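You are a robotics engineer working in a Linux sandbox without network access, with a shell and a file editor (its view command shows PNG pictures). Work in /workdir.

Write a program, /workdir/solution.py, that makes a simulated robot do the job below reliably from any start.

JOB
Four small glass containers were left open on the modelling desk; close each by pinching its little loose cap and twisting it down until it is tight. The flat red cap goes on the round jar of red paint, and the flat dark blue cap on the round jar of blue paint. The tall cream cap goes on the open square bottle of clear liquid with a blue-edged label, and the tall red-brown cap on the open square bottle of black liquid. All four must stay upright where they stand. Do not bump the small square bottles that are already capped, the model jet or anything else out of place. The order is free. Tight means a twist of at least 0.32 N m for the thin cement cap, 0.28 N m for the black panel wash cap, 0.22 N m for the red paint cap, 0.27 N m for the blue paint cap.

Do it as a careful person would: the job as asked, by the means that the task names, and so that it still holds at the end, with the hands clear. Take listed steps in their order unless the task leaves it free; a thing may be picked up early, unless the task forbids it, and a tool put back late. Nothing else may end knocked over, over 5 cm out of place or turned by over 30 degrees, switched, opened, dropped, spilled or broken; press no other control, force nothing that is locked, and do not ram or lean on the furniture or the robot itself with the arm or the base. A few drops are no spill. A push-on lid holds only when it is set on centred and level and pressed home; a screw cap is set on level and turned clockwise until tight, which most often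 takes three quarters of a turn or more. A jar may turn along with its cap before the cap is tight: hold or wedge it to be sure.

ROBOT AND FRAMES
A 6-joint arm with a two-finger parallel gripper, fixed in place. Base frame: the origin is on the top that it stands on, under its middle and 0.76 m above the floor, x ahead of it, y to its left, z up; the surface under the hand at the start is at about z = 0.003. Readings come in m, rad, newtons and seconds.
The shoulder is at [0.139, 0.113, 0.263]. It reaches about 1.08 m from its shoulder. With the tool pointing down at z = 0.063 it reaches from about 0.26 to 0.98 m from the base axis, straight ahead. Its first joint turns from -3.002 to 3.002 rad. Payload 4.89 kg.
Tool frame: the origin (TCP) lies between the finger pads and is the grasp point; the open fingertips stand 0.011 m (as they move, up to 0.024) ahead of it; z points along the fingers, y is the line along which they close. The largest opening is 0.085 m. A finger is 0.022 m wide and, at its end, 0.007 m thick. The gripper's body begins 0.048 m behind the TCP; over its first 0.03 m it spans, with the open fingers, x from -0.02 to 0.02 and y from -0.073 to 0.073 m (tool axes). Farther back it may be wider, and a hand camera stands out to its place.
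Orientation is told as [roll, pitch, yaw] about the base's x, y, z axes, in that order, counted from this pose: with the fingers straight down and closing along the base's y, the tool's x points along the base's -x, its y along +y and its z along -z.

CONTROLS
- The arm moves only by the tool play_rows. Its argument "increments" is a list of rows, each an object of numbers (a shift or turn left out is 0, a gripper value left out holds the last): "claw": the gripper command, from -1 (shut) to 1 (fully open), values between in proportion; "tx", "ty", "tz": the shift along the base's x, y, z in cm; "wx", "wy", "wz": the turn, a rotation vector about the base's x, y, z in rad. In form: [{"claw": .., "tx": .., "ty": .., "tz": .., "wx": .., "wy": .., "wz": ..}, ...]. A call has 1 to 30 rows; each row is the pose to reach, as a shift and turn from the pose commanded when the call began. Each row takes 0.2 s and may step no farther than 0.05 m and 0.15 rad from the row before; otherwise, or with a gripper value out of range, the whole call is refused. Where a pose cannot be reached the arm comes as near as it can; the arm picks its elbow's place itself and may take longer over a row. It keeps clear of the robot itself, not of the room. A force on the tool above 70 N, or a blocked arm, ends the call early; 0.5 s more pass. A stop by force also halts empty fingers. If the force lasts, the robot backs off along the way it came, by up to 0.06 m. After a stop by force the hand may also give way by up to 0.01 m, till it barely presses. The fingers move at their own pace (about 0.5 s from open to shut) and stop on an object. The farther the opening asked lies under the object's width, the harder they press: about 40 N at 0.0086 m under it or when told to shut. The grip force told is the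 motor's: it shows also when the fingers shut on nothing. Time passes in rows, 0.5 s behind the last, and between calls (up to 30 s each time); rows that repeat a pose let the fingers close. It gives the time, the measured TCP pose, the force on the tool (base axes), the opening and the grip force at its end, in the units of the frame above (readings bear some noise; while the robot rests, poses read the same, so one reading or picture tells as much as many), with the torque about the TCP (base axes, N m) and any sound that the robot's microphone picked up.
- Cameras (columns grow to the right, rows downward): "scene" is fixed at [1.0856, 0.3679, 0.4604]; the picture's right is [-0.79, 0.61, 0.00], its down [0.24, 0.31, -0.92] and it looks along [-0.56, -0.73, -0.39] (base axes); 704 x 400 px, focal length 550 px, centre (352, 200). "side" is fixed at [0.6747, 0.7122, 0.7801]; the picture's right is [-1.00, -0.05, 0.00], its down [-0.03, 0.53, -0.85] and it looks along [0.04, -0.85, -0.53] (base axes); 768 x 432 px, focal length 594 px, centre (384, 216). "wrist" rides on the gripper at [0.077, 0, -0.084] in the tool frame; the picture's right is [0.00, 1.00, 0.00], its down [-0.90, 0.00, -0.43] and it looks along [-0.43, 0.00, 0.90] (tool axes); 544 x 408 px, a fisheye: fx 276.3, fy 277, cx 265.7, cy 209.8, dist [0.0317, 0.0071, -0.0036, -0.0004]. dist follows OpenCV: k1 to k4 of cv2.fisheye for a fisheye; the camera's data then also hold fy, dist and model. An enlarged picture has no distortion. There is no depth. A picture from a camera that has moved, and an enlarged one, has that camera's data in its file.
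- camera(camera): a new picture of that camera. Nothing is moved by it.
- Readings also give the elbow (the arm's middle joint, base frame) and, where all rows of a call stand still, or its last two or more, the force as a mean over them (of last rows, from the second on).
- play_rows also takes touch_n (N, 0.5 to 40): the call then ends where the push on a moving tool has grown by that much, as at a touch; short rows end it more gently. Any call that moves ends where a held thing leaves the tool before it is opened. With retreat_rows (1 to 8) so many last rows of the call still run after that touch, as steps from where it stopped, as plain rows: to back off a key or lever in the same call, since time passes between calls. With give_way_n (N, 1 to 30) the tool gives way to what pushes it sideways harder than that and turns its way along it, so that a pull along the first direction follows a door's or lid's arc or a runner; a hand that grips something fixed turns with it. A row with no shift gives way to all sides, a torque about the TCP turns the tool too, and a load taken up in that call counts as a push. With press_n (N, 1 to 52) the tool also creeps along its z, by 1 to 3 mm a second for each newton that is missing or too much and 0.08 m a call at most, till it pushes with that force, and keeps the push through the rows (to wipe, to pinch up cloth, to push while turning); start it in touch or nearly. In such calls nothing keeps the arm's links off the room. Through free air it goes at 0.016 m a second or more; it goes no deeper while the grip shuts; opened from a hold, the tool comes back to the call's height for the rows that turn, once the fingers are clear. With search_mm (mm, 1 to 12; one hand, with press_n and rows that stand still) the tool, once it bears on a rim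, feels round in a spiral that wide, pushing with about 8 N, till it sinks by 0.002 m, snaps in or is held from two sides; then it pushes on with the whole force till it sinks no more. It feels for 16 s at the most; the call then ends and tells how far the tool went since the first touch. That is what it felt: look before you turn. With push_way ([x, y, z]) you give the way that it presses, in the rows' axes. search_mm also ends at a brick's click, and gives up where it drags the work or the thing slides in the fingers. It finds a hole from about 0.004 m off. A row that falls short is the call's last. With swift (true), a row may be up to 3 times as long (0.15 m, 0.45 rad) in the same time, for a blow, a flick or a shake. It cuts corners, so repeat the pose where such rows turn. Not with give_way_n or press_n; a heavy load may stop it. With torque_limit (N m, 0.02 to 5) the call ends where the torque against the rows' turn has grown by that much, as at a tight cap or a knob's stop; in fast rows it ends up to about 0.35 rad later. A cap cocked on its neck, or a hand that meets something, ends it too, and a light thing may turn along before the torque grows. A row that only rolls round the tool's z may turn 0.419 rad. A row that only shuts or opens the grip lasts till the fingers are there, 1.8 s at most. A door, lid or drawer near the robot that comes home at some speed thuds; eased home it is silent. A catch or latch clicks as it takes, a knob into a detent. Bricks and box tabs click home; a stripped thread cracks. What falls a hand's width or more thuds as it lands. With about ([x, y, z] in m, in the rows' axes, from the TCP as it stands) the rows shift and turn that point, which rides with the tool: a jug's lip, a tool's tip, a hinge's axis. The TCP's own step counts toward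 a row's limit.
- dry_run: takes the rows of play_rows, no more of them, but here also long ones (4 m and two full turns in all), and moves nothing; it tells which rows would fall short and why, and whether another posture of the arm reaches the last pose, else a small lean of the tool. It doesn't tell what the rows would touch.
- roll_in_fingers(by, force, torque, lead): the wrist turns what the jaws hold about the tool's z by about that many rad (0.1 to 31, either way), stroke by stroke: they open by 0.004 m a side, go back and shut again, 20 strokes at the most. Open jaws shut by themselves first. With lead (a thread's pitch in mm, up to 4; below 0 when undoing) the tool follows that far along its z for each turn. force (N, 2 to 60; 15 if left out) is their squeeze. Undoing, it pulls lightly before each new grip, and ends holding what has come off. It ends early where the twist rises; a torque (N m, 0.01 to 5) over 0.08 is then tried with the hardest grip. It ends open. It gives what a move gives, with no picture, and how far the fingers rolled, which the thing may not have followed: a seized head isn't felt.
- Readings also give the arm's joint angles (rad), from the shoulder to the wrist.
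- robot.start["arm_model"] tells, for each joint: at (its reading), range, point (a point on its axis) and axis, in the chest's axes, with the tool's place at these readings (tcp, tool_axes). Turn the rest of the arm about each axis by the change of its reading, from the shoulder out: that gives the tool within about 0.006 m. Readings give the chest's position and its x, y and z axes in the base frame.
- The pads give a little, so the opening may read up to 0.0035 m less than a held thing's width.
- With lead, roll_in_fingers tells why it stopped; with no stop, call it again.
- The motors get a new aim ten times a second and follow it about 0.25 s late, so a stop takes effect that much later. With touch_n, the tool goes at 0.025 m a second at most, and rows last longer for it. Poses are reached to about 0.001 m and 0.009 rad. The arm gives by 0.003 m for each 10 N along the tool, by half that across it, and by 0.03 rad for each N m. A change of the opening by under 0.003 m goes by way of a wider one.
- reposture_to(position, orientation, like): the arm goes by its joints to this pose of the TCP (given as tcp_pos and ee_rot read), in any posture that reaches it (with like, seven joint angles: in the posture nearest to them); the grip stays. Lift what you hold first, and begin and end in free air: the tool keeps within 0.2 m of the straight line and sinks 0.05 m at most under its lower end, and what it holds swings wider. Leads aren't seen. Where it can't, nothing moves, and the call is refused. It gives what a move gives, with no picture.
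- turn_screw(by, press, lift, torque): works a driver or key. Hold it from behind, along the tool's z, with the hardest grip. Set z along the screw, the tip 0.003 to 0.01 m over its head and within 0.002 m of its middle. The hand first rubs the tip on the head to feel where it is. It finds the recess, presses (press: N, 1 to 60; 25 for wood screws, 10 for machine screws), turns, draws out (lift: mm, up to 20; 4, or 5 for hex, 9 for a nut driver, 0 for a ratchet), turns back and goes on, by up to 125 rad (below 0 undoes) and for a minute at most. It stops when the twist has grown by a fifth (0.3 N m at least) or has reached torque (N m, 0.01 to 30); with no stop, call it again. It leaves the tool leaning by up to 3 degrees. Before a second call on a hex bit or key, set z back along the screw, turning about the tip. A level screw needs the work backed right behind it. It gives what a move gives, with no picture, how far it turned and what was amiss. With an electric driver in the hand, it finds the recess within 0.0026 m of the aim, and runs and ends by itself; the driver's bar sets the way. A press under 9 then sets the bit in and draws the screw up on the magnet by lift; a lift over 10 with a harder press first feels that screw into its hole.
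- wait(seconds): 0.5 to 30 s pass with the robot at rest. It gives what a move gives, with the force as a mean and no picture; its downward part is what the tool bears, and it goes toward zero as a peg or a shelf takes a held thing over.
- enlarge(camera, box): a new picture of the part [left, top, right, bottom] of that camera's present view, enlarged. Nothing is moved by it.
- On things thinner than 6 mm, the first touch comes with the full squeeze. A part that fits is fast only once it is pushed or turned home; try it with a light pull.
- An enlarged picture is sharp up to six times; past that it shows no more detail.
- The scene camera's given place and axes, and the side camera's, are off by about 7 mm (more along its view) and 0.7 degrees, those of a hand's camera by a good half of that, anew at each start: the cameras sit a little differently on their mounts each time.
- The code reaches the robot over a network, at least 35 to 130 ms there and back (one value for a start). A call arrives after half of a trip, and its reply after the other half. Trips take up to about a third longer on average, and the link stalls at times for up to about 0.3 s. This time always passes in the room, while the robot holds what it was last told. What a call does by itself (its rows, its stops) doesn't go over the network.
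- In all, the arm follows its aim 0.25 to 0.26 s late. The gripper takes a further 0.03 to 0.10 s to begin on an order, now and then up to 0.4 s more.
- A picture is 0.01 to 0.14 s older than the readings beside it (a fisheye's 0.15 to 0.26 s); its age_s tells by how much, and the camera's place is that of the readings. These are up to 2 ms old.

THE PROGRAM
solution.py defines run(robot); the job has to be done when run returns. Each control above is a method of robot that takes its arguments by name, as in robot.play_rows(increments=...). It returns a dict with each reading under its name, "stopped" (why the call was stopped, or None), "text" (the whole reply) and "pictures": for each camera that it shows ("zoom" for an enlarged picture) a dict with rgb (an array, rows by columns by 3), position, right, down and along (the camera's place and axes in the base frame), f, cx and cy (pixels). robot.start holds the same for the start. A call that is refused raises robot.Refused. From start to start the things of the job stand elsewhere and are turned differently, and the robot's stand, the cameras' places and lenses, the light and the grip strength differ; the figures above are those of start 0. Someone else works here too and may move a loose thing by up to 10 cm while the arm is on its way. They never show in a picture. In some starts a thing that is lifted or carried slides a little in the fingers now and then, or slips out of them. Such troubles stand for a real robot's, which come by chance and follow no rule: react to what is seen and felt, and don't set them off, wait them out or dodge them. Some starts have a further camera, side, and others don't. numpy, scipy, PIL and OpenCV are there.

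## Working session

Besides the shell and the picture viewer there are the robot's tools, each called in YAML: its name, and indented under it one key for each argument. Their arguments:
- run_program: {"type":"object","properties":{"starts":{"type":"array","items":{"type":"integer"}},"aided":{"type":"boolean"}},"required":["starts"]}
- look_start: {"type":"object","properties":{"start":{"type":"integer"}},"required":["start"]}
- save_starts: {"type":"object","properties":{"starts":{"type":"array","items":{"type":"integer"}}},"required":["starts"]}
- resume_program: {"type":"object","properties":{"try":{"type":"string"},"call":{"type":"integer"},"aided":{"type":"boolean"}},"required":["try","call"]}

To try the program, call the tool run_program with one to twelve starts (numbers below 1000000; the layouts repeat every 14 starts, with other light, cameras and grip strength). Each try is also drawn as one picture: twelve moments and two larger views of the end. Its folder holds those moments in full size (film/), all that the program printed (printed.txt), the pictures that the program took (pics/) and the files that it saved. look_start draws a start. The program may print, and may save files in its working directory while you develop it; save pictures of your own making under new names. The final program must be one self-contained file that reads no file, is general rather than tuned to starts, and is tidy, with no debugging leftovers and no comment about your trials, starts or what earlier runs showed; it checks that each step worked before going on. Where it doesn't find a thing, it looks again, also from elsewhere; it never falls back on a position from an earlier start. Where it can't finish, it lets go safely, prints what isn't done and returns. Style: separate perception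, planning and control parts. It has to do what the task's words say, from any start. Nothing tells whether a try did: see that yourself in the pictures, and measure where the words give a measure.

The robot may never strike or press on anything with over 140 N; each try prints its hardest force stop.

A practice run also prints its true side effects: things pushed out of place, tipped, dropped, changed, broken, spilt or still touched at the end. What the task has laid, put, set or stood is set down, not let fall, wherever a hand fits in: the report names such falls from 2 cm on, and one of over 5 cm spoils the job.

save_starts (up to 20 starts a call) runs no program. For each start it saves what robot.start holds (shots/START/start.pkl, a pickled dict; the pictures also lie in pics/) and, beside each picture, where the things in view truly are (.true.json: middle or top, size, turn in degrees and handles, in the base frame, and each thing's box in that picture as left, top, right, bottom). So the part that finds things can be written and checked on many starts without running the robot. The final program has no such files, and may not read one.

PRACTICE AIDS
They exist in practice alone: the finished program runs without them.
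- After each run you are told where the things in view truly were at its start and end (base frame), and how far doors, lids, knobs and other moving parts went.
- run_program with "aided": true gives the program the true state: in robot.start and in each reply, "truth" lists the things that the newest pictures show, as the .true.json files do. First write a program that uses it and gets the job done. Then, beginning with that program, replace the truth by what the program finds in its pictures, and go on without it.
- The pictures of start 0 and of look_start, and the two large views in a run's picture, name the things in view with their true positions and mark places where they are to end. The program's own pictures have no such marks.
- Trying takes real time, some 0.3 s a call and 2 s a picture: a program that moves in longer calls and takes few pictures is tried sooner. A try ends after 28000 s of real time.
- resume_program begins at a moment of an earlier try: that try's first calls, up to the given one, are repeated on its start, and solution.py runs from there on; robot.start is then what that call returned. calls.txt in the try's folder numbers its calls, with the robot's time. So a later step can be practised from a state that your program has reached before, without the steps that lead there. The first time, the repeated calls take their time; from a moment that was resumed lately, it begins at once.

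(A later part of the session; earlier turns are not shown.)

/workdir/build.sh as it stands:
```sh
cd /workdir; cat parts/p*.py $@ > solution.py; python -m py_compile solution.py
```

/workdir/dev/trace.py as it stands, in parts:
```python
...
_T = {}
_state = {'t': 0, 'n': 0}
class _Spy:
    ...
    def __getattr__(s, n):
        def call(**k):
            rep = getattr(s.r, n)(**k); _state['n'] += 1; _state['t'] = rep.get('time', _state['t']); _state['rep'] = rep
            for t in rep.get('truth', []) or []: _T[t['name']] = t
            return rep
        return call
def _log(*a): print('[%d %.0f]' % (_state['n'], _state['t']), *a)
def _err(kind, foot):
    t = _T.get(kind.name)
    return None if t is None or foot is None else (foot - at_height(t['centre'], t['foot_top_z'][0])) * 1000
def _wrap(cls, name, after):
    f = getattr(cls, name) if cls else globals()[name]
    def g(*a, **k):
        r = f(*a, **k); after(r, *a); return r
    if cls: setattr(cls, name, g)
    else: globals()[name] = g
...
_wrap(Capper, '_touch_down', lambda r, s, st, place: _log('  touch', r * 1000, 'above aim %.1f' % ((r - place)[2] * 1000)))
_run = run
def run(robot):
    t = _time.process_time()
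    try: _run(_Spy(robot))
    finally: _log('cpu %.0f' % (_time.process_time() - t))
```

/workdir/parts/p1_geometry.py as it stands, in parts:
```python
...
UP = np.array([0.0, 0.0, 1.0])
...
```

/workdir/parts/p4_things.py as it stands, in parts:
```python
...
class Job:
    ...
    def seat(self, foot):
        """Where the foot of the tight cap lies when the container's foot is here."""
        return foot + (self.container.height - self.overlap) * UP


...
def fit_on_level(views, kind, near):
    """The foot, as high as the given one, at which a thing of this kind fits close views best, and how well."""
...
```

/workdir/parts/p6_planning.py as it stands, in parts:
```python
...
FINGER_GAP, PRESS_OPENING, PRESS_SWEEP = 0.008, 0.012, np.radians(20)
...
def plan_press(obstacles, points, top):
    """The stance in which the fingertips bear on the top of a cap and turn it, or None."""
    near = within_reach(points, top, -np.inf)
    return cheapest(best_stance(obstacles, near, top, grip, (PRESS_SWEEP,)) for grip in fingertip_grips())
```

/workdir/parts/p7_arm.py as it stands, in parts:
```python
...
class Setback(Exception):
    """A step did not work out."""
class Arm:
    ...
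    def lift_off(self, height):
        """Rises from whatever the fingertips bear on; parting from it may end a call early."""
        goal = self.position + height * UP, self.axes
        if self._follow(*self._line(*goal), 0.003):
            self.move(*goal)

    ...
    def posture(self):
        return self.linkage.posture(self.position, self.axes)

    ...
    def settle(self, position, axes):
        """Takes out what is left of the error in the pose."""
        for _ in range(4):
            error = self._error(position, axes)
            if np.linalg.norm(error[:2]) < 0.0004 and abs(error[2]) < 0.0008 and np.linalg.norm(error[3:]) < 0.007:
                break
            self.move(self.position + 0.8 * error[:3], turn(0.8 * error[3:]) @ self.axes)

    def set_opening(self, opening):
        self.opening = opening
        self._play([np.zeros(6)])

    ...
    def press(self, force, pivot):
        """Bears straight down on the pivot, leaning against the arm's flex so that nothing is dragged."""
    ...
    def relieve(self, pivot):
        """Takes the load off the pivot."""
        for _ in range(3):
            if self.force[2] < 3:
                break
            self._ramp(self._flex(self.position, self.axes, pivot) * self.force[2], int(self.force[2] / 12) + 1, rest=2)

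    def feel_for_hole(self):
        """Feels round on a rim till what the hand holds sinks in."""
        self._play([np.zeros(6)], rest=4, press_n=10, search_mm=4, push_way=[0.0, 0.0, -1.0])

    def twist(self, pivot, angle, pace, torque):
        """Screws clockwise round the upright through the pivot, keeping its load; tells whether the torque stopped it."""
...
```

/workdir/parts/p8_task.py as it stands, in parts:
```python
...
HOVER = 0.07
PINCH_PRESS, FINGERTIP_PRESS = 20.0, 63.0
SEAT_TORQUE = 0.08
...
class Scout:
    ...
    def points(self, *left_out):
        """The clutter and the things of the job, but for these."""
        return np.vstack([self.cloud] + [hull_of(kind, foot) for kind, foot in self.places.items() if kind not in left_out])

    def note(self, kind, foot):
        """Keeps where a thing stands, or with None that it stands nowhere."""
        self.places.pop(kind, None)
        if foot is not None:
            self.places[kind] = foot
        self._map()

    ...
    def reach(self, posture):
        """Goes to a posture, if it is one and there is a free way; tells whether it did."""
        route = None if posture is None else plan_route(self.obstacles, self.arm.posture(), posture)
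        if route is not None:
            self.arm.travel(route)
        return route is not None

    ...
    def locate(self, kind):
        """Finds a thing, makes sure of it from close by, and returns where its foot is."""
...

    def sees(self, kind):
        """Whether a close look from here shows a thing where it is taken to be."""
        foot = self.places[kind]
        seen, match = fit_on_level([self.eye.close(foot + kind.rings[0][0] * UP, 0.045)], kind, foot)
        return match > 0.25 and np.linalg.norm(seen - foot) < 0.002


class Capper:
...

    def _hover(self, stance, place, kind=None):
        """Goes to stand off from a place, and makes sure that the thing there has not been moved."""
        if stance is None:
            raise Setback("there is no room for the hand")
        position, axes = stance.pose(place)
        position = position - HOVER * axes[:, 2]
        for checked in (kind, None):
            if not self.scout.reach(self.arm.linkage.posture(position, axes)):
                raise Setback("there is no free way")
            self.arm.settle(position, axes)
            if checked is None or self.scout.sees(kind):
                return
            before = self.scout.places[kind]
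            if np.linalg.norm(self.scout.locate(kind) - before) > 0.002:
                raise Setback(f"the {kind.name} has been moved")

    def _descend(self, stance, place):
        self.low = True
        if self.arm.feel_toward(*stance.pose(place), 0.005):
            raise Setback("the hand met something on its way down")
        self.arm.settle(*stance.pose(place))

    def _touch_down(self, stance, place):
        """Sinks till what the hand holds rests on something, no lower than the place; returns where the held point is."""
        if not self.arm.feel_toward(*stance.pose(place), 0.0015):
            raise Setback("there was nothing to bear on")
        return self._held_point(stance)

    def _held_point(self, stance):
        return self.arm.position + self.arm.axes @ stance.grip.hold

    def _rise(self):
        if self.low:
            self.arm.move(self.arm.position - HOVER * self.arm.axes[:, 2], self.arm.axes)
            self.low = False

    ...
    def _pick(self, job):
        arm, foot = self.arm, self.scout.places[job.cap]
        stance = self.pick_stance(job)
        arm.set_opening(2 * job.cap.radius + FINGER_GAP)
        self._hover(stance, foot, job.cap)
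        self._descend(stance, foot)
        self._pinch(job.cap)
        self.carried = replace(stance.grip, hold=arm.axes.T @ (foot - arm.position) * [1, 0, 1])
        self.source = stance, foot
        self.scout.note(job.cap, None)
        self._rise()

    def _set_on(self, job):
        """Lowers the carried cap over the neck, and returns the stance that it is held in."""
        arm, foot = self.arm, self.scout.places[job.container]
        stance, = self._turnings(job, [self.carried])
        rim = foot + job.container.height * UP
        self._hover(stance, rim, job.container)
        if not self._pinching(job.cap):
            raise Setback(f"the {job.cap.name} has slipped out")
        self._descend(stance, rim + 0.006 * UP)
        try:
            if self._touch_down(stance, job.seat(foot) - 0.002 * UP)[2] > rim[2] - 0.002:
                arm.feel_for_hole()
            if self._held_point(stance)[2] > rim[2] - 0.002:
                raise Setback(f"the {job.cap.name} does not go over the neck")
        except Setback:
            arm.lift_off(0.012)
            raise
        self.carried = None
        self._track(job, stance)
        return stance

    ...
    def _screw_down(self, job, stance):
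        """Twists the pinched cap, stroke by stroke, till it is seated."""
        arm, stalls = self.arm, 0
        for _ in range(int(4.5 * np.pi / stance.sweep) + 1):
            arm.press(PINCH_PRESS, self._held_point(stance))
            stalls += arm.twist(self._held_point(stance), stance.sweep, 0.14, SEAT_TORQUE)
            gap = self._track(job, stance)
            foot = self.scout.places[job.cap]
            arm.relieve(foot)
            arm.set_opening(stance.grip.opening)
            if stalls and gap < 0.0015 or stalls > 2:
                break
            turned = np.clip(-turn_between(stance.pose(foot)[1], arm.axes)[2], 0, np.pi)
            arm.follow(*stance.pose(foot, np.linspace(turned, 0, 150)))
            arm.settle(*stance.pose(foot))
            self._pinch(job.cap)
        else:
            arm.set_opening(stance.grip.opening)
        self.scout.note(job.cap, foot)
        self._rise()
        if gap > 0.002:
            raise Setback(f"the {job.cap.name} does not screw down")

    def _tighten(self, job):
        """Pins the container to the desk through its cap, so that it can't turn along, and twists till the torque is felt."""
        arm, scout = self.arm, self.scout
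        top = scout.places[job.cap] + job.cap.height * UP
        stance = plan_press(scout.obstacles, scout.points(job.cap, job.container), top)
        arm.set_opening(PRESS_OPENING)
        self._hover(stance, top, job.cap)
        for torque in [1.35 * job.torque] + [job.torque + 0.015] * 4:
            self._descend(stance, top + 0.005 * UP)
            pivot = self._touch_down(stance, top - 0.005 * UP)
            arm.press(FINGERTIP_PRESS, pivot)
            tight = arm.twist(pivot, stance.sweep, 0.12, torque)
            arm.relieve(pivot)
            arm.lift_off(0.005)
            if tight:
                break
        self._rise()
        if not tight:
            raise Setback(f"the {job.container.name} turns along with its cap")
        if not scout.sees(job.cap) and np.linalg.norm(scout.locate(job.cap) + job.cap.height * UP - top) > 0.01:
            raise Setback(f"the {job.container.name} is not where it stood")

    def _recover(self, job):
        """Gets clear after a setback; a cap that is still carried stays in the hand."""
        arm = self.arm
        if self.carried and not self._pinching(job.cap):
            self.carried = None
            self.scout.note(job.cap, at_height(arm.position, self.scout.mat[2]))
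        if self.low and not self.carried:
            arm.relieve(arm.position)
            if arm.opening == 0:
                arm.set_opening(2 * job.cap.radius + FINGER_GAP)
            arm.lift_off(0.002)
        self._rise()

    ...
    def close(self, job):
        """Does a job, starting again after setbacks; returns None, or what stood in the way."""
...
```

```bash
cd /workdir && for d in runs/018* runs/019* runs/020* runs/022*; do echo $d $(stat -c %y $d/solution.py | cut -c12-19) $(ls -t --time-style=full-iso -l $d/pics | sed -n '$p' | awk '{print substr($7,1,8)}') $(stat -c %y $d/printed.txt | cut -c12-19) $(stat -c %y $d/film | cut -c12-19) $(tail -1 $d/calls.txt); done; ls -l --time-style=full-iso runs/022_start2/pics/*.png | awk '{print substr($7,1,8), $9}' | sed 's/runs.*pics.//' | awk 'NR%3==1' | tr '\n' ';'
```

```text
runs/018_start0 04:33:55 00:00:00 04:33:55 04:39:53 119 256.6 s camera
runs/018_start1 04:33:27 00:00:00 04:33:28 04:39:36 119 264.4 s camera
runs/018_start2 04:33:26 00:00:00 04:33:26 04:39:18 119 258.4 s camera
runs/018_start3 04:33:56 00:00:00 04:33:56 04:39:51 119 256.6 s camera
runs/018_start4 04:33:55 00:00:00 04:33:56 04:39:53 120 261.3 s camera
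runs/018_start5 04:33:27 00:00:00 04:33:28 04:39:37 119 257.3 s camera
runs/018_start6 04:33:27 00:00:00 04:33:28 04:39:18 119 253.4 s camera
runs/019_start10 04:40:41 00:00:00 04:40:41 04:46:51 119 251.1 s camera
runs/019_start11 04:41:05 00:00:00 04:41:06 04:47:00 119 250.4 s camera
runs/019_start12 04:41:07 00:00:00 04:41:07 04:47:00 119 246.9 s camera
runs/019_start13 04:40:42 00:00:00 04:40:43 04:48:08 120 250.5 s camera
runs/019_start7 04:41:06 00:00:00 04:41:06 04:47:16 119 265.6 s camera
runs/019_start8 04:40:41 00:00:00 04:40:41 04:46:44 119 254.2 s camera
runs/019_start9 04:40:39 00:00:00 04:40:39 04:46:51 119 255.2 s camera
runs/020_start10 05:07:54 00:00:00 05:07:55 05:09:59 65 74.1 s camera
runs/020_start13 05:07:54 00:00:00 05:07:55 05:10:38 64 70.9 s camera
runs/020_start4 05:07:54 00:00:00 05:07:55 05:09:59 64 71.0 s camera
runs/022_start2 06:00:04 00:00:00 06:24:01 06:25:01 546 991.9 s play_rows
00:00:00 000_scene.png;00:00:00 005_wrist.png;00:00:00 013_wrist.png;00:00:00 020_wrist.png;00:00:00 028_wrist.png;00:00:00 035_wrist.png;00:00:00 042_wrist.png;00:00:00 050_wrist.png;00:00:00 057_wrist.png;00:00:00 066_wrist.png;00:00:00 073_wrist.png;00:00:00 080_zoom.png;00:00:00 088_zoom.png;00:00:00 095_zoom.png;00:00:00 103_zoom.png;00:00:00 110_zoom.png;00:00:00 117_zoom.png;00:00:00 124_zoom.png;00:00:00 131_zoom.png;00:00:00 142_zoom.png;00:00:00 291_zoom.png;00:00:00 313_zoom.png;00:00:00 343_zoom.png;00:00:00 365_zoom.png;00:00:00 432_zoom.png;00:00:00 442_zoom.png;00:00:00 504_zoom.png;00:00:00 584_zoom.png;
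```

```bash
cd /workdir
python - <<'E'
import re
p='parts/p8_task.py'; s=open(p).read()
s=s.replace("PINCH_PRESS, FINGERTIP_PRESS = 20.0, 63.0","SEATING_PRESS, PINCH_PRESS, FINGERTIP_PRESS = 10.0, 23.0, 63.0")
s=s.replace('''    def sees(self, kind):
        """Whether a close look from here shows a thing where it is taken to be."""
        foot = self.places[kind]
        seen, match = fit_on_level([self.eye.close(foot + kind.rings[0][0] * UP, 0.045)], kind, foot)
        return match > 0.25 and np.linalg.norm(seen - foot) < 0.002
''','''    def confirm(self, kind, within):
        """Where a thing is: by one close look from here if that shows it so near to its known place, or else by a search."""
        foot = self.places[kind]
        seen, match = fit_on_level([self.eye.close(foot + kind.rings[0][0] * UP, 0.045)], kind, foot)
        return seen if match > 0.25 and np.linalg.norm(seen - foot) < within else self.locate(kind)
''')
s=s.replace('''        for checked in (kind, None):
            if not self.scout.reach(self.arm.linkage.posture(position, axes)):
                raise Setback("there is no free way")
            self.arm.settle(position, axes)
            if checked is None or self.scout.sees(kind):
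                return
            before = self.scout.places[kind]
            if np.linalg.norm(self.scout.locate(kind) - before) > 0.002:
                raise Setback(f"the {kind.name} has been moved")
''','''        self._go_to(position, axes)
        if kind:
            before = self.scout.places[kind]
            if np.linalg.norm(self.scout.confirm(kind, 0.002) - before) > 0.002:
                raise Setback(f"the {kind.name} has been moved")
            self._go_to(position, axes)
''')
s=s.replace('''    def _hover(self, stance, place, kind=None):''','''    def _go_to(self, position, axes):
        if np.linalg.norm(self.arm.position - position) > 0.002 and not self.scout.reach(self.arm.linkage.posture(position, axes)):
            raise Setback("there is no free way")
        self.arm.settle(position, axes)

    def _hover(self, stance, place, kind=None):''')
s=s.replace('''            if self._touch_down(stance, job.seat(foot) - 0.002 * UP)[2] > rim[2] - 0.002:
                arm.feel_for_hole()
            if self._held_point(stance)[2] > rim[2] - 0.002:
                raise Setback(f"the {job.cap.name} does not go over the neck")
''','''            touched = self._touch_down(stance, job.seat(foot) - 0.004 * UP)
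            over_neck = max(touched[2] - 0.0028, rim[2] - 0.0022)
            arm.press(SEATING_PRESS, touched)
            if self._held_point(stance)[2] > over_neck:
                arm.feel_for_hole()
            if self._held_point(stance)[2] > over_neck:
                raise Setback(f"the {job.cap.name} does not go over the neck")
''')
s=s.replace('''            if stalls and gap < 0.0015 or stalls > 2:
                break''','''            if stalls and gap < 0.001 or stalls > 1:
                break''')
s=s.replace('''        self._rise()
        if gap > 0.002:
            raise Setback(f"the {job.cap.name} does not screw down")
''','''        self._rise()
        if self.scout.locate(job.cap)[2] > job.seat(self.scout.places[job.container])[2] + 0.0022:
            raise Setback(f"the {job.cap.name} does not screw down")
''')
old=s[s.index("        top = scout.places[job.cap] + job.cap.height * UP\n"):s.index("    def _recover")]
new='''        foot = scout.places[job.cap]
        stance = plan_press(scout.obstacles, scout.points(job.cap, job.container), foot + job.cap.height * UP)
        arm.set_opening(PRESS_OPENING)
        for torque in [1.35 * job.torque] + [job.torque + 0.015] * 4:
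            top = scout.places[job.cap] + job.cap.height * UP
            self._hover(stance, top)
            self._descend(stance, top + 0.005 * UP)
            pivot = self._touch_down(stance, top - 0.005 * UP)
            arm.press(FINGERTIP_PRESS, pivot)
            tight = arm.twist(pivot, stance.sweep, 0.12, torque)
            arm.relieve(pivot)
            arm.lift_off(0.005)
            self._rise()
            scout.note(job.cap, scout.confirm(job.cap, 0.008))
            if np.linalg.norm(scout.places[job.cap] - foot) > 0.015:
                raise Setback(f"the {job.container.name} is not where it stood")
            if tight:
                return
        raise Setback(f"the {job.container.name} turns along with its cap")

'''
s=s.replace(old,new)
open(p,'w').write(s)

p='dev/trace.py'; s=open(p).read()
s=s.replace("def _log(*a): print('[%d %.0f]' % (_state['n'], _state['t']), *a)","""def _log(*a):
    with open('trace.txt', 'a') as f: print('[%d %.0f]' % (_state['n'], _state['t']), *a, file=f)""")
s=s.replace("""            for t in rep.get('truth', []) or []: _T[t['name']] = t
""","""            for t in rep.get('truth', []) or []:
                o = _T.get(t['name'])
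                if o and np.linalg.norm(np.subtract(o['centre'], t['centre'])) > 0.006 and 'cap' not in t['name']: _log('TRUE MOVE', t['name'], o['centre'], t['centre'])
                _T[t['name']] = t
            for l in rep['text'].split('\\n'):
                if 'sound' in l or 'heard' in l or 'micro' in l: _log('SOUND', l)
""")
s=s.replace("_run = run\n","""_HELD = []
def _held(s, job, stance, tag):
    cap = job.cap; arm = s.arm
    foot = arm.position + arm.axes @ s.carried.hold
    v = s.scout.eye.close(foot + cap.height * 0.7 * UP, 0.03, True)
    t = _T.get(cap.name)
    _HELD.append((tag, cap.name, v.rgb, {k: x for k, x in v.__dict__.items() if k not in ('rgb', 'clear')}, arm.position, arm.axes, foot, t))
    _pickle.dump(_HELD, open('held.pkl', 'wb'))
    if t: _log('held', tag, cap.name, 'true-est in tool axes', arm.axes.T @ (np.array(t['centre']) - foot - cap.height / 2 * UP) * 1000, 'zspan %.1f' % (np.diff(t['foot_top_z'])[0] * 1000))
_wrap(Capper, '_pick', lambda r, s, job: (_state.__setitem__('job', job), _held(s, job, None, 'picked')))
_wrap(Capper, '_hover', lambda r, s, *a: s.carried and _held(s, _state['job'], None, 'hover'))
_print = print
def print(*a, **k):
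    _print(*a, **k)
    if 'file' not in k: _log('PRINT', *a)
_run = run
""")
s=s.replace("_log('cpu %.0f' % (_time.process_time() - t))","_log('cpu %.0f' % (_time.process_time() - t), 'rss', __import__('resource').getrusage(0).ru_maxrss // 1024)")
open(p,'w').write(s)
E
sh build.sh dev/trace.py; python - <<'E'
import pickle,json
d=pickle.load(open('/workdir/shots/2/start.pkl','rb')); print(d.keys()); print(d['text'][:200])
print([t for t in json.load(open('/workdir/shots/2/pics/000_scene.true.json')) if 'cap' in str(t)][:1] if isinstance(json.load(open('/workdir/shots/2/pics/000_scene.true.json')),list) else json.load(open('/workdir/shots/2/pics/000_scene.true.json')).keys())
E
```

```text
dict_keys(['stopped', 'text', 'time', 'tcp_pos', 'ee_rot', 'force', 'ft_torque', 'width', 'finger_force', 'joint angles', 'elbow', 'chest position', 'chest axes', 'pictures', 'arm_model'])
time: 0.0
tcp_pos: [0.6099, 0.1601, 0.2958]
ee_rot: [0.0, 0.0, 0.0]
force: [-0.1, 0.0, 0.4]
ft_torque: [0.0, -0.01, -0.01]
width: 0.0852
finger_force: 0.1
joint angles: [0.047, 0.215, 0.0, 1.721, 1.93
dict_keys(['time_s', 'things'])
```

run_program:
  starts: [0,3,4,5,6,8,9,10,13]
  aided: true

```text
start 0: the program ran to its end; ended at 984 s after 552 calls; force stops 0; side effects: none; picture: runs/023_start0/film.png
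truly, at the start (base frame, m): black panel wash middle [0.828, -0.458, 0.028], turned -56.0 degrees; thin cement middle [0.811, -0.384, 0.028], turned 128.0 degrees; red paint jar middle [0.694, -0.382, 0.024], turned 23.0 degrees; blue paint jar middle [0.89, -0.33, 0.024], turned 180.0 degrees; grey panel wash middle [0.6, -0.43, 0.028], turned -150.0 degrees; desk lamp shade middle [0.395, -0.19, 0.283], turned to 0.0 degrees (shut 0.0, open 45.0); port tailplane middle [0.519, -0.177, 0.061], turned to 0.0 degrees (shut 0.0, open 16.0); port wing middle [0.567, -0.087, 0.072], turned -138.0 degrees; model jet middle [0.686, -0.159, 0.075], turned -150.0 degrees; port wheel middle [0.613, -0.144, 0.035], turned -150.0 degrees; starboard tailplane middle [0.589, -0.296, 0.061], turned to 0.0 degrees (shut 0.0, open 16.0); starboard wing middle [0.69, -0.298, 0.072], turned 18.0 degrees; turntable plate middle [0.697, -0.162, 0.02], turned to -0.0 degrees (shut 0.0, open 360.0); cockpit canopy middle [0.64, -0.044, 0.012], turned 172.0 degrees; work mat middle [0.679, -0.148, 0.004], turned 180.0 degrees; missile pylon middle [0.72, -0.105, 0.031], turned -136.0 degrees
truly, at the end (base frame, m): black panel wash middle [0.824, -0.457, 0.028], turned -56.0 degrees; thin cement middle [0.808, -0.388, 0.028], turned 130.0 degrees; red paint jar middle [0.692, -0.376, 0.024], turned 12.0 degrees; blue paint jar middle [0.892, -0.33, 0.024], turned 168.0 degrees; grey panel wash middle [0.6, -0.43, 0.028], turned -150.0 degrees; model jet middle [0.686, -0.159, 0.075], turned -150.0 degrees; port wing middle [0.567, -0.087, 0.072], turned -138.0 degrees; starboard wing middle [0.69, -0.298, 0.072], turned 18.0 degrees; missile pylon middle [0.72, -0.105, 0.031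], turned -136.0 degrees; port wheel middle [0.613, -0.144, 0.035], turned -150.0 degrees; turntable plate middle [0.697, -0.162, 0.02], turned to -0.0 degrees (shut 0.0, open 360.0); paint turntable middle [0.697, -0.162, 0.009], turned -180.0 degrees; work mat middle [0.679, -0.148, 0.004], turned -180.0 degrees; port tailplane middle [0.519, -0.177, 0.061], turned to 0.0 degrees (shut 0.0, open 16.0); starboard tailplane middle [0.589, -0.296, 0.061], turned to 0.0 degrees (shut 0.0, open 16.0); cockpit canopy middle [0.64, -0.044, 0.012], turned 173.0 degrees
truly, parts that move: desk lamp shade turns from 0 (shut) to 45 (open) degrees: 0 at the start, 0 to 0 on the way, 0 at the end; port tailplane turns from 0 (shut) to 16 (open) degrees: 0 at the start, 0 to 0 on the way, 0 at the end; starboard tailplane turns from 0 (shut) to 16 (open) degrees: 0 at the start, 0 to 0 on the way, 0 at the end; turntable plate turns from 0 (shut) to 360 (open) degrees: -0 at the start, -0 to -0 on the way, -0 at the end; port wing spar turns from 48 (shut) to 0 (open) degrees: 0 at the start, 0 to 0 on the way, 0 at the end; speaker key slides from 0 (shut) to 2 (open) mm: -0 at the start, -0 to -0 on the way, -0 at the end; airbrush trigger slides from 0 (shut) to 3 (open) mm: -0 at the start, -0 to -0 on the way, -0 at the end; starboard wing spar turns from 48 (shut) to 0 (open) degrees: 0 at the start, 0 to 0 on the way, 0 at the end
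red paint jar: closed and tight
blue paint jar: closed and tight
black panel wash: closed and tight
thin cement: closed and tight

start 3: the program ran to its end; ended at 888 s after 484 calls; force stops 0; side effects: none; picture: runs/023_start3/film.png
truly, at the start (base frame, m): black panel wash middle [0.785, -0.346, 0.028], turned -176.0 degrees; thin cement middle [0.828, -0.405, 0.028], turned 58.0 degrees; red paint jar middle [0.758, -0.451, 0.024], turned -13.0 degrees; blue paint jar middle [0.939, -0.112, 0.024], turned 7.0 degrees; grey panel wash middle [0.6, -0.43, 0.028], turned -150.0 degrees; desk lamp arm middle [0.204, -0.402, 0.309], turned to 0.0 degrees (shut 0.0, open 75.0); desk lamp shade middle [0.395, -0.19, 0.283], turned to 0.0 degrees (shut 0.0, open 45.0); pipette middle [0.444, -0.444, 0.039], turned 135.0 degrees; paint dish middle [0.3, -0.43, 0.013], turned 180.0 degrees; parts tray middle [0.245, -0.33, 0.012], turned 180.0 degrees; pipette middle [0.449, -0.461, 0.036], turned -90.0 degrees; pipette middle [0.444, -0.457, 0.026], turned -93.0 degrees; sanding block middle [0.315, -0.225, 0.011], turned -90.0 degrees; pipette middle [0.453, -0.481, 0.033], turned -89.0 degrees; pipette middle [0.449, -0.443, 0.031], turned 107.0 degrees; pipette middle [0.439, -0.462, 0.019], turned -92.0 degrees
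truly, at the end (base frame, m): black panel wash middle [0.784, -0.345, 0.028], turned 176.0 degrees; thin cement middle [0.827, -0.407, 0.028], turned 64.0 degrees; red paint jar middle [0.759, -0.453, 0.024], turned -26.0 degrees; blue paint jar middle [0.941, -0.113, 0.024], turned -14.0 degrees; grey panel wash middle [0.6, -0.43, 0.028], turned -150.0 degrees; model jet middle [0.686, -0.159, 0.075], turned -150.0 degrees; port wing middle [0.567, -0.087, 0.072], turned -138.0 degrees; starboard wing middle [0.69, -0.298, 0.072], turned 18.0 degrees; missile pylon middle [0.72, -0.105, 0.031], turned -136.0 degrees; port wheel middle [0.613, -0.144, 0.035], turned -150.0 degrees; turntable plate middle [0.697, -0.162, 0.02], turned to 0.0 degrees (shut 0.0, open 360.0); paint turntable middle [0.697, -0.162, 0.009], turned -180.0 degrees; work mat middle [0.679, -0.148, 0.004], turned 180.0 degrees; port tailplane middle [0.519, -0.177, 0.061], turned to 0.0 degrees (shut 0.0, open 16.0); starboard tailplane middle [0.589, -0.296, 0.061], turned to 0.0 degrees (shut 0.0, open 16.0); cockpit canopy middle [0.64, -0.044, 0.012], turned 172.0 degrees
truly, parts that move: desk lamp arm turns from 0 (shut) to 75 (open) degrees: 0 at the start, 0 to 0 on the way, 0 at the end; desk lamp shade turns from 0 (shut) to 45 (open) degrees: 0 at the start, 0 to 0 on the way, 0 at the end; port tailplane turns from 0 (shut) to 16 (open) degrees: 0 at the start, 0 to 0 on the way, 0 at the end; starboard tailplane turns from 0 (shut) to 16 (open) degrees: 0 at the start, 0 to 0 on the way, 0 at the end; turntable plate turns from 0 (shut) to 360 (open) degrees: -0 at the start, -0 to -0 on the way, 0 at the end; port wing spar turns from 48 (shut) to 0 (open) degrees: 0 at the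 start, 0 to 0 on the way, 0 at the end; speaker key slides from 0 (shut) to 2 (open) mm: -0 at the start, -0 to -0 on the way, -0 at the end; airbrush trigger slides from 0 (shut) to 3 (open) mm: -0 at the start, -0 to -0 on the way, -0 at the end
red paint jar: closed and tight
blue paint jar: closed and tight
black panel wash: closed and tight
thin cement: closed and tight

start 4: the program ran to its end; ended at 1065 s after 623 calls; force stops 0; side effects: none; picture: runs/023_start4/film.png
truly, at the start (base frame, m): black panel wash middle [0.677, -0.354, 0.028], turned -159.0 degrees; thin cement middle [0.818, -0.352, 0.028], turned -160.0 degrees; red paint jar middle [0.767, -0.444, 0.024], turned 127.0 degrees; blue paint jar middle [0.838, -0.427, 0.024], turned 170.0 degrees; grey panel wash middle [0.65, -0.43, 0.028], turned -150.0 degrees; port wing middle [0.617, -0.087, 0.072], turned -138.0 degrees; desk lamp shade middle [0.445, -0.19, 0.283], turned to 0.0 degrees (shut 0.0, open 45.0); cockpit canopy middle [0.69, -0.044, 0.012], turned 172.0 degrees; masking marker middle [0.393, -0.073, 0.009], turned -180.0 degrees; port tailplane middle [0.569, -0.177, 0.061], turned to 0.0 degrees (shut 0.0, open 16.0); port wheel middle [0.663, -0.144, 0.035], turned -150.0 degrees; lid middle [0.343, -0.092, 0.009], turned 179.0 degrees; missile pylon middle [0.77, -0.105, 0.031], turned -136.0 degrees; model jet middle [0.736, -0.159, 0.075], turned -150.0 degrees
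truly, at the end (base frame, m): black panel wash middle [0.677, -0.355, 0.028], turned -156.0 degrees; thin cement middle [0.814, -0.353, 0.028], turned -166.0 degrees; red paint jar middle [0.77, -0.442, 0.024], turned 118.0 degrees; blue paint jar middle [0.838, -0.432, 0.024], turned 146.0 degrees; grey panel wash middle [0.65, -0.43, 0.028], turned -150.0 degrees; model jet middle [0.736, -0.159, 0.075], turned -150.0 degrees; starboard wing middle [0.74, -0.298, 0.072], turned 18.0 degrees; port wing middle [0.617, -0.087, 0.072], turned -138.0 degrees; missile pylon middle [0.77, -0.105, 0.031], turned -136.0 degrees; port wheel middle [0.663, -0.144, 0.035], turned -150.0 degrees; turntable plate middle [0.747, -0.162, 0.02], turned to 0.0 degrees (shut 0.0, open 360.0); paint turntable middle [0.747, -0.162, 0.009], turned 180.0 degrees; starboard tailplane middle [0.639, -0.296, 0.061], turned to 0.0 degrees (shut 0.0, open 16.0); work mat middle [0.729, -0.148, 0.004], turned 180.0 degrees; port tailplane middle [0.569, -0.177, 0.061], turned to 0.0 degrees (shut 0.0, open 16.0); desk lamp shade middle [0.445, -0.19, 0.283], turned to 0.0 degrees (shut 0.0, open 45.0)
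truly, parts that move: desk lamp shade turns from 0 (shut) to 45 (open) degrees: 0 at the start, 0 to 0 on the way, 0 at the end; port tailplane turns from 0 (shut) to 16 (open) degrees: 0 at the start, 0 to 0 on the way, 0 at the end; port wing spar turns from 48 (shut) to 0 (open) degrees: 0 at the start, 0 to 0 on the way, 0 at the end; starboard tailplane turns from 0 (shut) to 16 (open) degrees: 0 at the start, 0 to 0 on the way, 0 at the end; turntable plate turns from 0 (shut) to 360 (open) degrees: -0 at the start, -0 to -0 on the way, 0 at the end; airbrush trigger slides from 0 (shut) to 3 (open) mm: -0 at the start, -0 to -0 on the way, -0 at the end; starboard wing spar turns from 48 (shut) to 0 (open) degrees: 0 at the start, 0 to 0 on the way, 0 at the end
red paint jar: closed and tight
blue paint jar: closed and tight
black panel wash: closed and tight
thin cement: closed and tight

start 5: the program ran to its end; ended at 1278 s after 729 calls; force stops 0; side effects: none; picture: runs/023_start5/film.png
truly, at the start (base frame, m): black panel wash middle [0.523, -0.403, 0.028], turned 1.0 degrees; thin cement middle [0.83, -0.393, 0.028], turned -163.0 degrees; red paint jar middle [0.733, -0.351, 0.024], turned 38.0 degrees; blue paint jar middle [0.89, -0.33, 0.024], turned 180.0 degrees; grey panel wash middle [0.6, -0.43, 0.028], turned -150.0 degrees; desk lamp arm middle [0.204, -0.402, 0.309], turned to 0.0 degrees (shut 0.0, open 75.0); desk lamp shade middle [0.395, -0.19, 0.283], turned to 0.0 degrees (shut 0.0, open 45.0); paint dish middle [0.3, -0.43, 0.013], turned 180.0 degrees; parts tray middle [0.245, -0.33, 0.012], turned 180.0 degrees; desk lamp plug middle [0.04, -0.574, 0.155], turned 180.0 degrees; pipette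 middle [0.444, -0.444, 0.039], turned 135.0 degrees; pipette middle [0.448, -0.461, 0.036], turned -90.0 degrees; pipette middle [0.444, -0.457, 0.026], turned -93.0 degrees; pipette middle [0.442, -0.487, 0.029], turned -97.0 degrees; pipette middle [0.453, -0.482, 0.033], turned -89.0 degrees; pipette middle [0.441, -0.478, 0.024], turned -93.0 degrees
truly, at the end (base frame, m): black panel wash middle [0.522, -0.4, 0.028], turned 3.0 degrees; thin cement middle [0.831, -0.395, 0.028], turned -166.0 degrees; red paint jar middle [0.728, -0.353, 0.024], turned 11.0 degrees; blue paint jar middle [0.89, -0.332, 0.024], turned 158.0 degrees; grey panel wash middle [0.6, -0.43, 0.028], turned -150.0 degrees; model jet middle [0.686, -0.16, 0.075], turned -150.0 degrees; port wing middle [0.567, -0.087, 0.072], turned -138.0 degrees; starboard wing middle [0.69, -0.299, 0.072], turned 18.0 degrees; port wheel middle [0.613, -0.144, 0.035], turned -150.0 degrees; missile pylon middle [0.72, -0.105, 0.031], turned -136.0 degrees; turntable plate middle [0.697, -0.162, 0.02], turned to 0.0 degrees (shut 0.0, open 360.0); port tailplane middle [0.519, -0.177, 0.061], turned to 0.0 degrees (shut 0.0, open 16.0); work mat middle [0.679, -0.148, 0.004], turned 180.0 degrees; starboard tailplane middle [0.589, -0.296, 0.061], turned to 0.0 degrees (shut 0.0, open 16.0); desk lamp shade middle [0.395, -0.19, 0.283], turned to 0.0 degrees (shut 0.0, open 45.0); cockpit canopy middle [0.64, -0.045, 0.012], turned 172.0 degrees
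truly, parts that move: desk lamp arm turns from 0 (shut) to 75 (open) degrees: 0 at the start, 0 to 0 on the way, 0 at the end; desk lamp shade turns from 0 (shut) to 45 (open) degrees: 0 at the start, 0 to 0 on the way, 0 at the end; port tailplane turns from 0 (shut) to 16 (open) degrees: 0 at the start, 0 to 0 on the way, 0 at the end; starboard tailplane turns from 0 (shut) to 16 (open) degrees: 0 at the start, 0 to 0 on the way, 0 at the end; turntable plate turns from 0 (shut) to 360 (open) degrees: -0 at the start, -0 to -0 on the way, 0 at the end; port wing spar turns from 48 (shut) to 0 (open) degrees: 0 at the start, 0 to 0 on the way, 0 at the end; airbrush trigger slides from 0 (shut) to 3 (open) mm: -0 at the start, -0 to -0 on the way, -0 at the end; speaker key slides from 0 (shut) to 2 (open) mm: -0 at the start, -0 to -0 on the way, -0 at the end
red paint jar: a move was cut short (stopped in row 3: the held thing left the tool; the commanded pose is now the measured one)
red paint jar: closed and tight
blue paint jar: closed and tight
black panel wash: closed and tight
thin cement: closed and tight

start 6: the program ran to its end; ended at 1015 s after 560 calls; force stops 0; side effects: none; picture: runs/023_start6/film.png
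truly, at the start (base frame, m): black panel wash middle [0.723, -0.425, 0.028], turned -47.0 degrees; thin cement middle [0.826, -0.404, 0.028], turned 42.0 degrees; red paint jar middle [0.668, -0.357, 0.024], turned 99.0 degrees; blue paint jar middle [0.883, -0.356, 0.024], turned -91.0 degrees; grey panel wash middle [0.6, -0.43, 0.028], turned -150.0 degrees; red paint cap middle [0.8, -0.04, 0.012], turned 180.0 degrees; cockpit canopy middle [0.64, -0.044, 0.012], turned 172.0 degrees; missile pylon middle [0.72, -0.105, 0.031], turned -136.0 degrees; fine brush middle [0.915, -0.078, 0.006], turned 179.0 degrees; port wing middle [0.567, -0.087, 0.072], turned -138.0 degrees; black panel wash cap middle [0.87, -0.12, 0.018], turned 180.0 degrees; work mat middle [0.679, -0.148, 0.004], turned 180.0 degrees; turntable plate middle [0.697, -0.162, 0.02], turned to -0.0 degrees (shut 0.0, open 360.0); port wheel middle [0.613, -0.144, 0.035], turned -150.0 degrees; paint turntable middle [0.697, -0.162, 0.009], turned -180.0 degrees; model jet middle [0.686, -0.159, 0.075], turned -150.0 degrees
truly, at the end (base frame, m): black panel wash middle [0.722, -0.424, 0.028], turned -47.0 degrees; thin cement middle [0.824, -0.4, 0.028], turned 39.0 degrees; red paint jar middle [0.675, -0.36, 0.024], turned 89.0 degrees; blue paint jar middle [0.88, -0.357, 0.024], turned -115.0 degrees; grey panel wash middle [0.6, -0.43, 0.028], turned -150.0 degrees; model jet middle [0.686, -0.159, 0.075], turned -150.0 degrees; port wing middle [0.567, -0.087, 0.072], turned -138.0 degrees; missile pylon middle [0.72, -0.105, 0.031], turned -136.0 degrees; starboard wing middle [0.69, -0.298, 0.072], turned 18.0 degrees; port wheel middle [0.613, -0.144, 0.035], turned -150.0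 degrees; turntable plate middle [0.697, -0.162, 0.02], turned to 0.0 degrees (shut 0.0, open 360.0); work mat middle [0.679, -0.148, 0.004], turned -180.0 degrees; port tailplane middle [0.519, -0.177, 0.061], turned to 0.0 degrees (shut 0.0, open 16.0); cockpit canopy middle [0.64, -0.044, 0.012], turned 173.0 degrees; starboard tailplane middle [0.589, -0.296, 0.061], turned to 0.0 degrees (shut 0.0, open 16.0); desk lamp shade middle [0.395, -0.19, 0.283], turned to 0.0 degrees (shut 0.0, open 45.0)
truly, parts that move: turntable plate turns from 0 (shut) to 360 (open) degrees: -0 at the start, -0 to -0 on the way, 0 at the end; desk lamp shade turns from 0 (shut) to 45 (open) degrees: 0 at the start, 0 to 0 on the way, 0 at the end; port tailplane turns from 0 (shut) to 16 (open) degrees: 0 at the start, 0 to 0 on the way, 0 at the end; starboard tailplane turns from 0 (shut) to 16 (open) degrees: 0 at the start, 0 to 0 on the way, 0 at the end; port wing spar turns from 48 (shut) to 0 (open) degrees: 0 at the start, 0 to 0 on the way, 0 at the end; speaker key slides from 0 (shut) to 2 (open) mm: -0 at the start, -0 to -0 on the way, -0 at the end; airbrush trigger slides from 0 (shut) to 3 (open) mm: -0 at the start, -0 to -0 on the way, -0 at the end
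red paint jar: closed and tight
blue paint jar: closed and tight
black panel wash: closed and tight
thin cement: closed and tight

start 8: the program ran to its end; ended at 972 s after 520 calls; force stops 0; side effects: none; picture: runs/023_start8/film.png
truly, at the start (base frame, m): black panel wash middle [0.767, -0.473, 0.028], turned -133.0 degrees; thin cement middle [0.823, -0.369, 0.028], turned -147.0 degrees; red paint jar middle [0.701, -0.411, 0.024], turned -46.0 degrees; blue paint jar middle [0.89, -0.33, 0.024], turned 180.0 degrees; grey panel wash middle [0.6, -0.43, 0.028], turned -150.0 degrees; masking marker middle [0.343, -0.073, 0.009], turned -180.0 degrees; port wing middle [0.567, -0.087, 0.072], turned -138.0 degrees; desk lamp shade middle [0.395, -0.19, 0.283], turned to 0.0 degrees (shut 0.0, open 45.0); lid middle [0.293, -0.092, 0.009], turned 179.0 degrees; cockpit canopy middle [0.64, -0.044, 0.012], turned 172.0 degrees; port tailplane middle [0.519, -0.177, 0.061], turned to 0.0 degrees (shut 0.0, open 16.0); port wheel middle [0.613, -0.144, 0.035], turned -150.0 degrees
truly, at the end (base frame, m): black panel wash middle [0.767, -0.475, 0.028], turned -132.0 degrees; thin cement middle [0.822, -0.369, 0.028], turned -145.0 degrees; red paint jar middle [0.701, -0.414, 0.024], turned -57.0 degrees; blue paint jar middle [0.889, -0.33, 0.024], turned 153.0 degrees; grey panel wash middle [0.6, -0.43, 0.028], turned -150.0 degrees; model jet middle [0.686, -0.159, 0.075], turned -150.0 degrees; port wing middle [0.567, -0.087, 0.072], turned -138.0 degrees; starboard wing middle [0.69, -0.298, 0.072], turned 18.0 degrees; missile pylon middle [0.72, -0.105, 0.031], turned -136.0 degrees; port wheel middle [0.613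, -0.144, 0.035], turned -150.0 degrees; turntable plate middle [0.697, -0.162, 0.02], turned to -0.0 degrees (shut 0.0, open 360.0); paint turntable middle [0.697, -0.162, 0.009], turned -180.0 degrees; work mat middle [0.679, -0.148, 0.004], turned -180.0 degrees; port tailplane middle [0.519, -0.177, 0.061], turned to 0.0 degrees (shut 0.0, open 16.0); starboard tailplane middle [0.589, -0.296, 0.061], turned to 0.0 degrees (shut 0.0, open 16.0); cockpit canopy middle [0.64, -0.044, 0.012], turned 173.0 degrees
truly, parts that move: desk lamp shade turns from 0 (shut) to 45 (open) degrees: 0 at the start, 0 to 0 on the way, 0 at the end; port tailplane turns from 0 (shut) to 16 (open) degrees: 0 at the start, 0 to 0 on the way, 0 at the end; starboard tailplane turns from 0 (shut) to 16 (open) degrees: 0 at the start, 0 to 0 on the way, 0 at the end; turntable plate turns from 0 (shut) to 360 (open) degrees: -0 at the start, -0 to -0 on the way, -0 at the end; port wing spar turns from 48 (shut) to 0 (open) degrees: 0 at the start, 0 to 0 on the way, 0 at the end; airbrush trigger slides from 0 (shut) to 3 (open) mm: -0 at the start, -0 to -0 on the way, -0 at the end; speaker key slides from 0 (shut) to 2 (open) mm: -0 at the start, -0 to -0 on the way, -0 at the end
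blue paint jar: a move was cut short (stopped in row 1: the held thing left the tool; the commanded pose is now the measured one)
red paint jar: closed and tight
blue paint jar: closed and tight
black panel wash: closed and tight
thin cement: closed and tight

start 9: the program ran to its end; ended at 974 s after 557 calls; force stops 1, the hardest at 70 N; side effects: none; picture: runs/023_start9/film.png
truly, at the start (base frame, m): black panel wash middle [0.622, -0.363, 0.028], turned 76.0 degrees; thin cement middle [0.817, -0.407, 0.028], turned -103.0 degrees; red paint jar middle [0.664, -0.475, 0.024], turned 88.0 degrees; blue paint jar middle [0.756, -0.41, 0.024], turned -146.0 degrees; grey panel wash middle [0.6, -0.43, 0.028], turned -150.0 degrees; desk lamp shade middle [0.395, -0.19, 0.283], turned to 0.0 degrees (shut 0.0, open 45.0); port wing middle [0.567, -0.087, 0.072], turned -138.0 degrees; port tailplane middle [0.519, -0.177, 0.061], turned to 0.0 degrees (shut 0.0, open 16.0); model jet middle [0.686, -0.159, 0.075], turned -150.0 degrees; port wheel middle [0.613, -0.144, 0.035], turned -150.0 degrees; starboard tailplane middle [0.589, -0.296, 0.061], turned to 0.0 degrees (shut 0.0, open 16.0); missile pylon middle [0.72, -0.105, 0.031], turned -136.0 degrees; starboard wing middle [0.69, -0.298, 0.072], turned 18.0 degrees; cockpit canopy middle [0.64, -0.044, 0.012], turned 172.0 degrees; turntable plate middle [0.697, -0.162, 0.02], turned to -0.0 degrees (shut 0.0, open 360.0); work mat middle [0.679, -0.148, 0.004], turned 180.0 degrees
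truly, at the end (base frame, m): black panel wash middle [0.622, -0.365, 0.028], turned 78.0 degrees; thin cement middle [0.818, -0.409, 0.028], turned -104.0 degrees; red paint jar middle [0.665, -0.475, 0.024], turned 76.0 degrees; blue paint jar middle [0.758, -0.415, 0.024], turned -176.0 degrees; grey panel wash middle [0.6, -0.43, 0.028], turned -150.0 degrees; model jet middle [0.686, -0.159, 0.075], turned -150.0 degrees; starboard wing middle [0.69, -0.298, 0.072], turned 18.0 degrees; port wing middle [0.567, -0.087, 0.072], turned -138.0 degrees; port wheel middle [0.613, -0.144, 0.035], turned -150.0 degrees; missile pylon middle [0.72, -0.105, 0.031], turned -136.0 degrees; turntable plate middle [0.697, -0.162, 0.02], turned to -0.0 degrees (shut 0.0, open 360.0); paint turntable middle [0.697, -0.162, 0.009], turned 180.0 degrees; starboard tailplane middle [0.589, -0.296, 0.061], turned to 0.0 degrees (shut 0.0, open 16.0); port tailplane middle [0.519, -0.177, 0.061], turned to 0.0 degrees (shut 0.0, open 16.0); work mat middle [0.679, -0.148, 0.004], turned 180.0 degrees; desk lamp shade middle [0.395, -0.19, 0.283], turned to 0.0 degrees (shut 0.0, open 45.0)
truly, parts that move: desk lamp shade turns from 0 (shut) to 45 (open) degrees: 0 at the start, 0 to 0 on the way, 0 at the end; port tailplane turns from 0 (shut) to 16 (open) degrees: 0 at the start, 0 to 0 on the way, 0 at the end; starboard tailplane turns from 0 (shut) to 16 (open) degrees: 0 at the start, 0 to 0 on the way, 0 at the end; turntable plate turns from 0 (shut) to 360 (open) degrees: -0 at the start, -0 to -0 on the way, -0 at the end; port wing spar turns from 48 (shut) to 0 (open) degrees: 0 at the start, 0 to 0 on the way, 0 at the end; speaker key slides from 0 (shut) to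 2 (open) mm: -0 at the start, -0 to -0 on the way, -0 at the end; airbrush trigger slides from 0 (shut) to 3 (open) mm: -0 at the start, -0 to -0 on the way, -0 at the end; starboard wing spar turns from 48 (shut) to 0 (open) degrees: 0 at the start, 0 to 0 on the way, 0 at the end
red paint jar: closed and tight
blue paint jar: closed and tight
black panel wash: closed and tight
thin cement: closed and tight

start 10: the program ran to its end; ended at 983 s after 563 calls; force stops 0; side effects: none; picture: runs/023_start10/film.png
truly, at the start (base frame, m): black panel wash middle [0.792, -0.352, 0.028], turned -20.0 degrees; thin cement middle [0.78, -0.475, 0.028], turned 166.0 degrees; red paint jar middle [0.698, -0.412, 0.024], turned -85.0 degrees; blue paint jar middle [0.874, -0.366, 0.024], turned 173.0 degrees; grey panel wash middle [0.6, -0.43, 0.028], turned -150.0 degrees; port wing middle [0.567, -0.087, 0.072], turned -138.0 degrees; cockpit canopy middle [0.64, -0.045, 0.012], turned 172.0 degrees; desk lamp shade middle [0.395, -0.19, 0.283], turned to 0.0 degrees (shut 0.0, open 45.0); port tailplane middle [0.519, -0.177, 0.061], turned to 0.0 degrees (shut 0.0, open 16.0); port wheel middle [0.613, -0.144, 0.035], turned -150.0 degrees; masking marker middle [0.343, -0.073, 0.009], turned -180.0 degrees; model jet middle [0.686, -0.16, 0.075], turned -150.0 degrees; missile pylon middle [0.72, -0.105, 0.031], turned -136.0 degrees; work mat middle [0.679, -0.148, 0.004], turned 180.0 degrees; turntable plate middle [0.697, -0.162, 0.02], turned to -0.0 degrees (shut 0.0, open 360.0); red paint cap middle [0.8, -0.04, 0.012], turned 180.0 degrees
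truly, at the end (base frame, m): black panel wash middle [0.793, -0.35, 0.028], turned -13.0 degrees; thin cement middle [0.78, -0.472, 0.028], turned 168.0 degrees; red paint jar middle [0.697, -0.41, 0.024], turned -96.0 degrees; blue paint jar middle [0.874, -0.366, 0.024], turned 156.0 degrees; grey panel wash middle [0.6, -0.43, 0.028], turned -150.0 degrees; model jet middle [0.686, -0.16, 0.075], turned -150.0 degrees; port wing middle [0.567, -0.087, 0.072], turned -138.0 degrees; starboard wing middle [0.69, -0.299, 0.072], turned 18.0 degrees; missile pylon middle [0.72, -0.105, 0.031], turned -136.0 degrees; port wheel middle [0.613, -0.144, 0.035], turned -150.0 degrees; turntable plate middle [0.697, -0.162, 0.02], turned to -0.0 degrees (shut 0.0, open 360.0); paint turntable middle [0.697, -0.162, 0.009], turned 180.0 degrees; work mat middle [0.679, -0.148, 0.004], turned 180.0 degrees; port tailplane middle [0.519, -0.177, 0.061], turned to 0.0 degrees (shut 0.0, open 16.0); starboard tailplane middle [0.589, -0.296, 0.061], turned to 0.0 degrees (shut 0.0, open 16.0); cockpit canopy middle [0.64, -0.045, 0.012], turned 172.0 degrees
truly, parts that move: desk lamp shade turns from 0 (shut) to 45 (open) degrees: 0 at the start, 0 to 0 on the way, 0 at the end; port tailplane turns from 0 (shut) to 16 (open) degrees: 0 at the start, 0 to 0 on the way, 0 at the end; turntable plate turns from 0 (shut) to 360 (open) degrees: -0 at the start, -0 to -0 on the way, -0 at the end; starboard tailplane turns from 0 (shut) to 16 (open) degrees: 0 at the start, 0 to 0 on the way, 0 at the end; port wing spar turns from 48 (shut) to 0 (open) degrees: 0 at the start, 0 to 0 on the way, 0 at the end; airbrush trigger slides from 0 (shut) to 3 (open) mm: -0 at the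 start, -0 to -0 on the way, -0 at the end; speaker key slides from 0 (shut) to 2 (open) mm: -0 at the start, -0 to -0 on the way, -0 at the end
red paint jar: closed and tight
blue paint jar: closed and tight
black panel wash: closed and tight
thin cement: closed and tight

start 13: the program ran to its end; ended at 1126 s after 582 calls; force stops 0; side effects: none; picture: runs/023_start13/film.png
truly, at the start (base frame, m): black panel wash middle [0.8, 0.261, 0.028], turned -167.0 degrees; thin cement middle [0.842, 0.203, 0.028], turned -175.0 degrees; red paint jar middle [0.658, 0.091, 0.024], turned -23.0 degrees; blue paint jar middle [0.863, 0.396, 0.024], turned -135.0 degrees; grey panel wash middle [0.728, 0.12, 0.028], turned -105.0 degrees; desk lamp shade middle [0.413, 0.145, 0.283], turned to 0.0 degrees (shut 0.0, open 45.0); desk lamp arm middle [0.429, -0.14, 0.309], turned to 0.0 degrees (shut 0.0, open 75.0); sponge middle [0.286, -0.004, 0.019]; lid middle [0.273, 0.142, 0.009], turned -136.0 degrees; masking marker middle [0.294, 0.191, 0.009], turned -135.0 degrees; sanding block middle [0.382, 0.064, 0.011], turned -45.0 degrees
truly, at the end (base frame, m): black panel wash middle [0.8, 0.258, 0.028], turned -157.0 degrees; thin cement middle [0.841, 0.203, 0.028], turned -177.0 degrees; red paint jar middle [0.658, 0.095, 0.024], turned -40.0 degrees; blue paint jar middle [0.857, 0.391, 0.024], turned -157.0 degrees; grey panel wash middle [0.728, 0.12, 0.028], turned -105.0 degrees; model jet middle [0.598, 0.372, 0.075], turned -105.0 degrees; port wing middle [0.462, 0.339, 0.072], turned -93.0 degrees; starboard wing middle [0.699, 0.277, 0.072], turned 63.0 degrees; missile pylon middle [0.583, 0.435, 0.031],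 turned -91.0 degrees; port wheel middle [0.535, 0.332, 0.035], turned -105.0 degrees; turntable plate middle [0.607, 0.378, 0.02], turned to 0.0 degrees (shut 0.0, open 360.0); paint turntable middle [0.607, 0.378, 0.009], turned -135.0 degrees; work mat middle [0.585, 0.375, 0.004], turned -135.0 degrees; port tailplane middle [0.492, 0.242, 0.061], turned to 0.0 degrees (shut 0.0, open 16.0); starboard tailplane middle [0.626, 0.207, 0.061], turned to 0.0 degrees (shut 0.0, open 16.0); cockpit canopy middle [0.484, 0.421, 0.012], turned -143.0 degrees
truly, parts that move: desk lamp shade turns from 0 (shut) to 45 (open) degrees: 0 at the start, 0 to 0 on the way, 0 at the end; desk lamp arm turns from 0 (shut) to 75 (open) degrees: 0 at the start, 0 to 0 on the way, 0 at the end; port tailplane turns from 0 (shut) to 16 (open) degrees: 0 at the start, 0 to 0 on the way, 0 at the end; starboard tailplane turns from 0 (shut) to 16 (open) degrees: 0 at the start, 0 to 0 on the way, 0 at the end; turntable plate turns from 0 (shut) to 360 (open) degrees: -0 at the start, -0 to -0 on the way, 0 at the end; port wing spar turns from 48 (shut) to 0 (open) degrees: 0 at the start, 0 to 0 on the way, 0 at the end; airbrush trigger slides from 0 (shut) to 3 (open) mm: -0 at the start, -0 to -0 on the way, -0 at the end
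red paint jar: the red paint jar turns along with its cap
red paint jar: closed and tight
blue paint jar: closed and tight
black panel wash: closed and tight
thin cement: closed and tight
```

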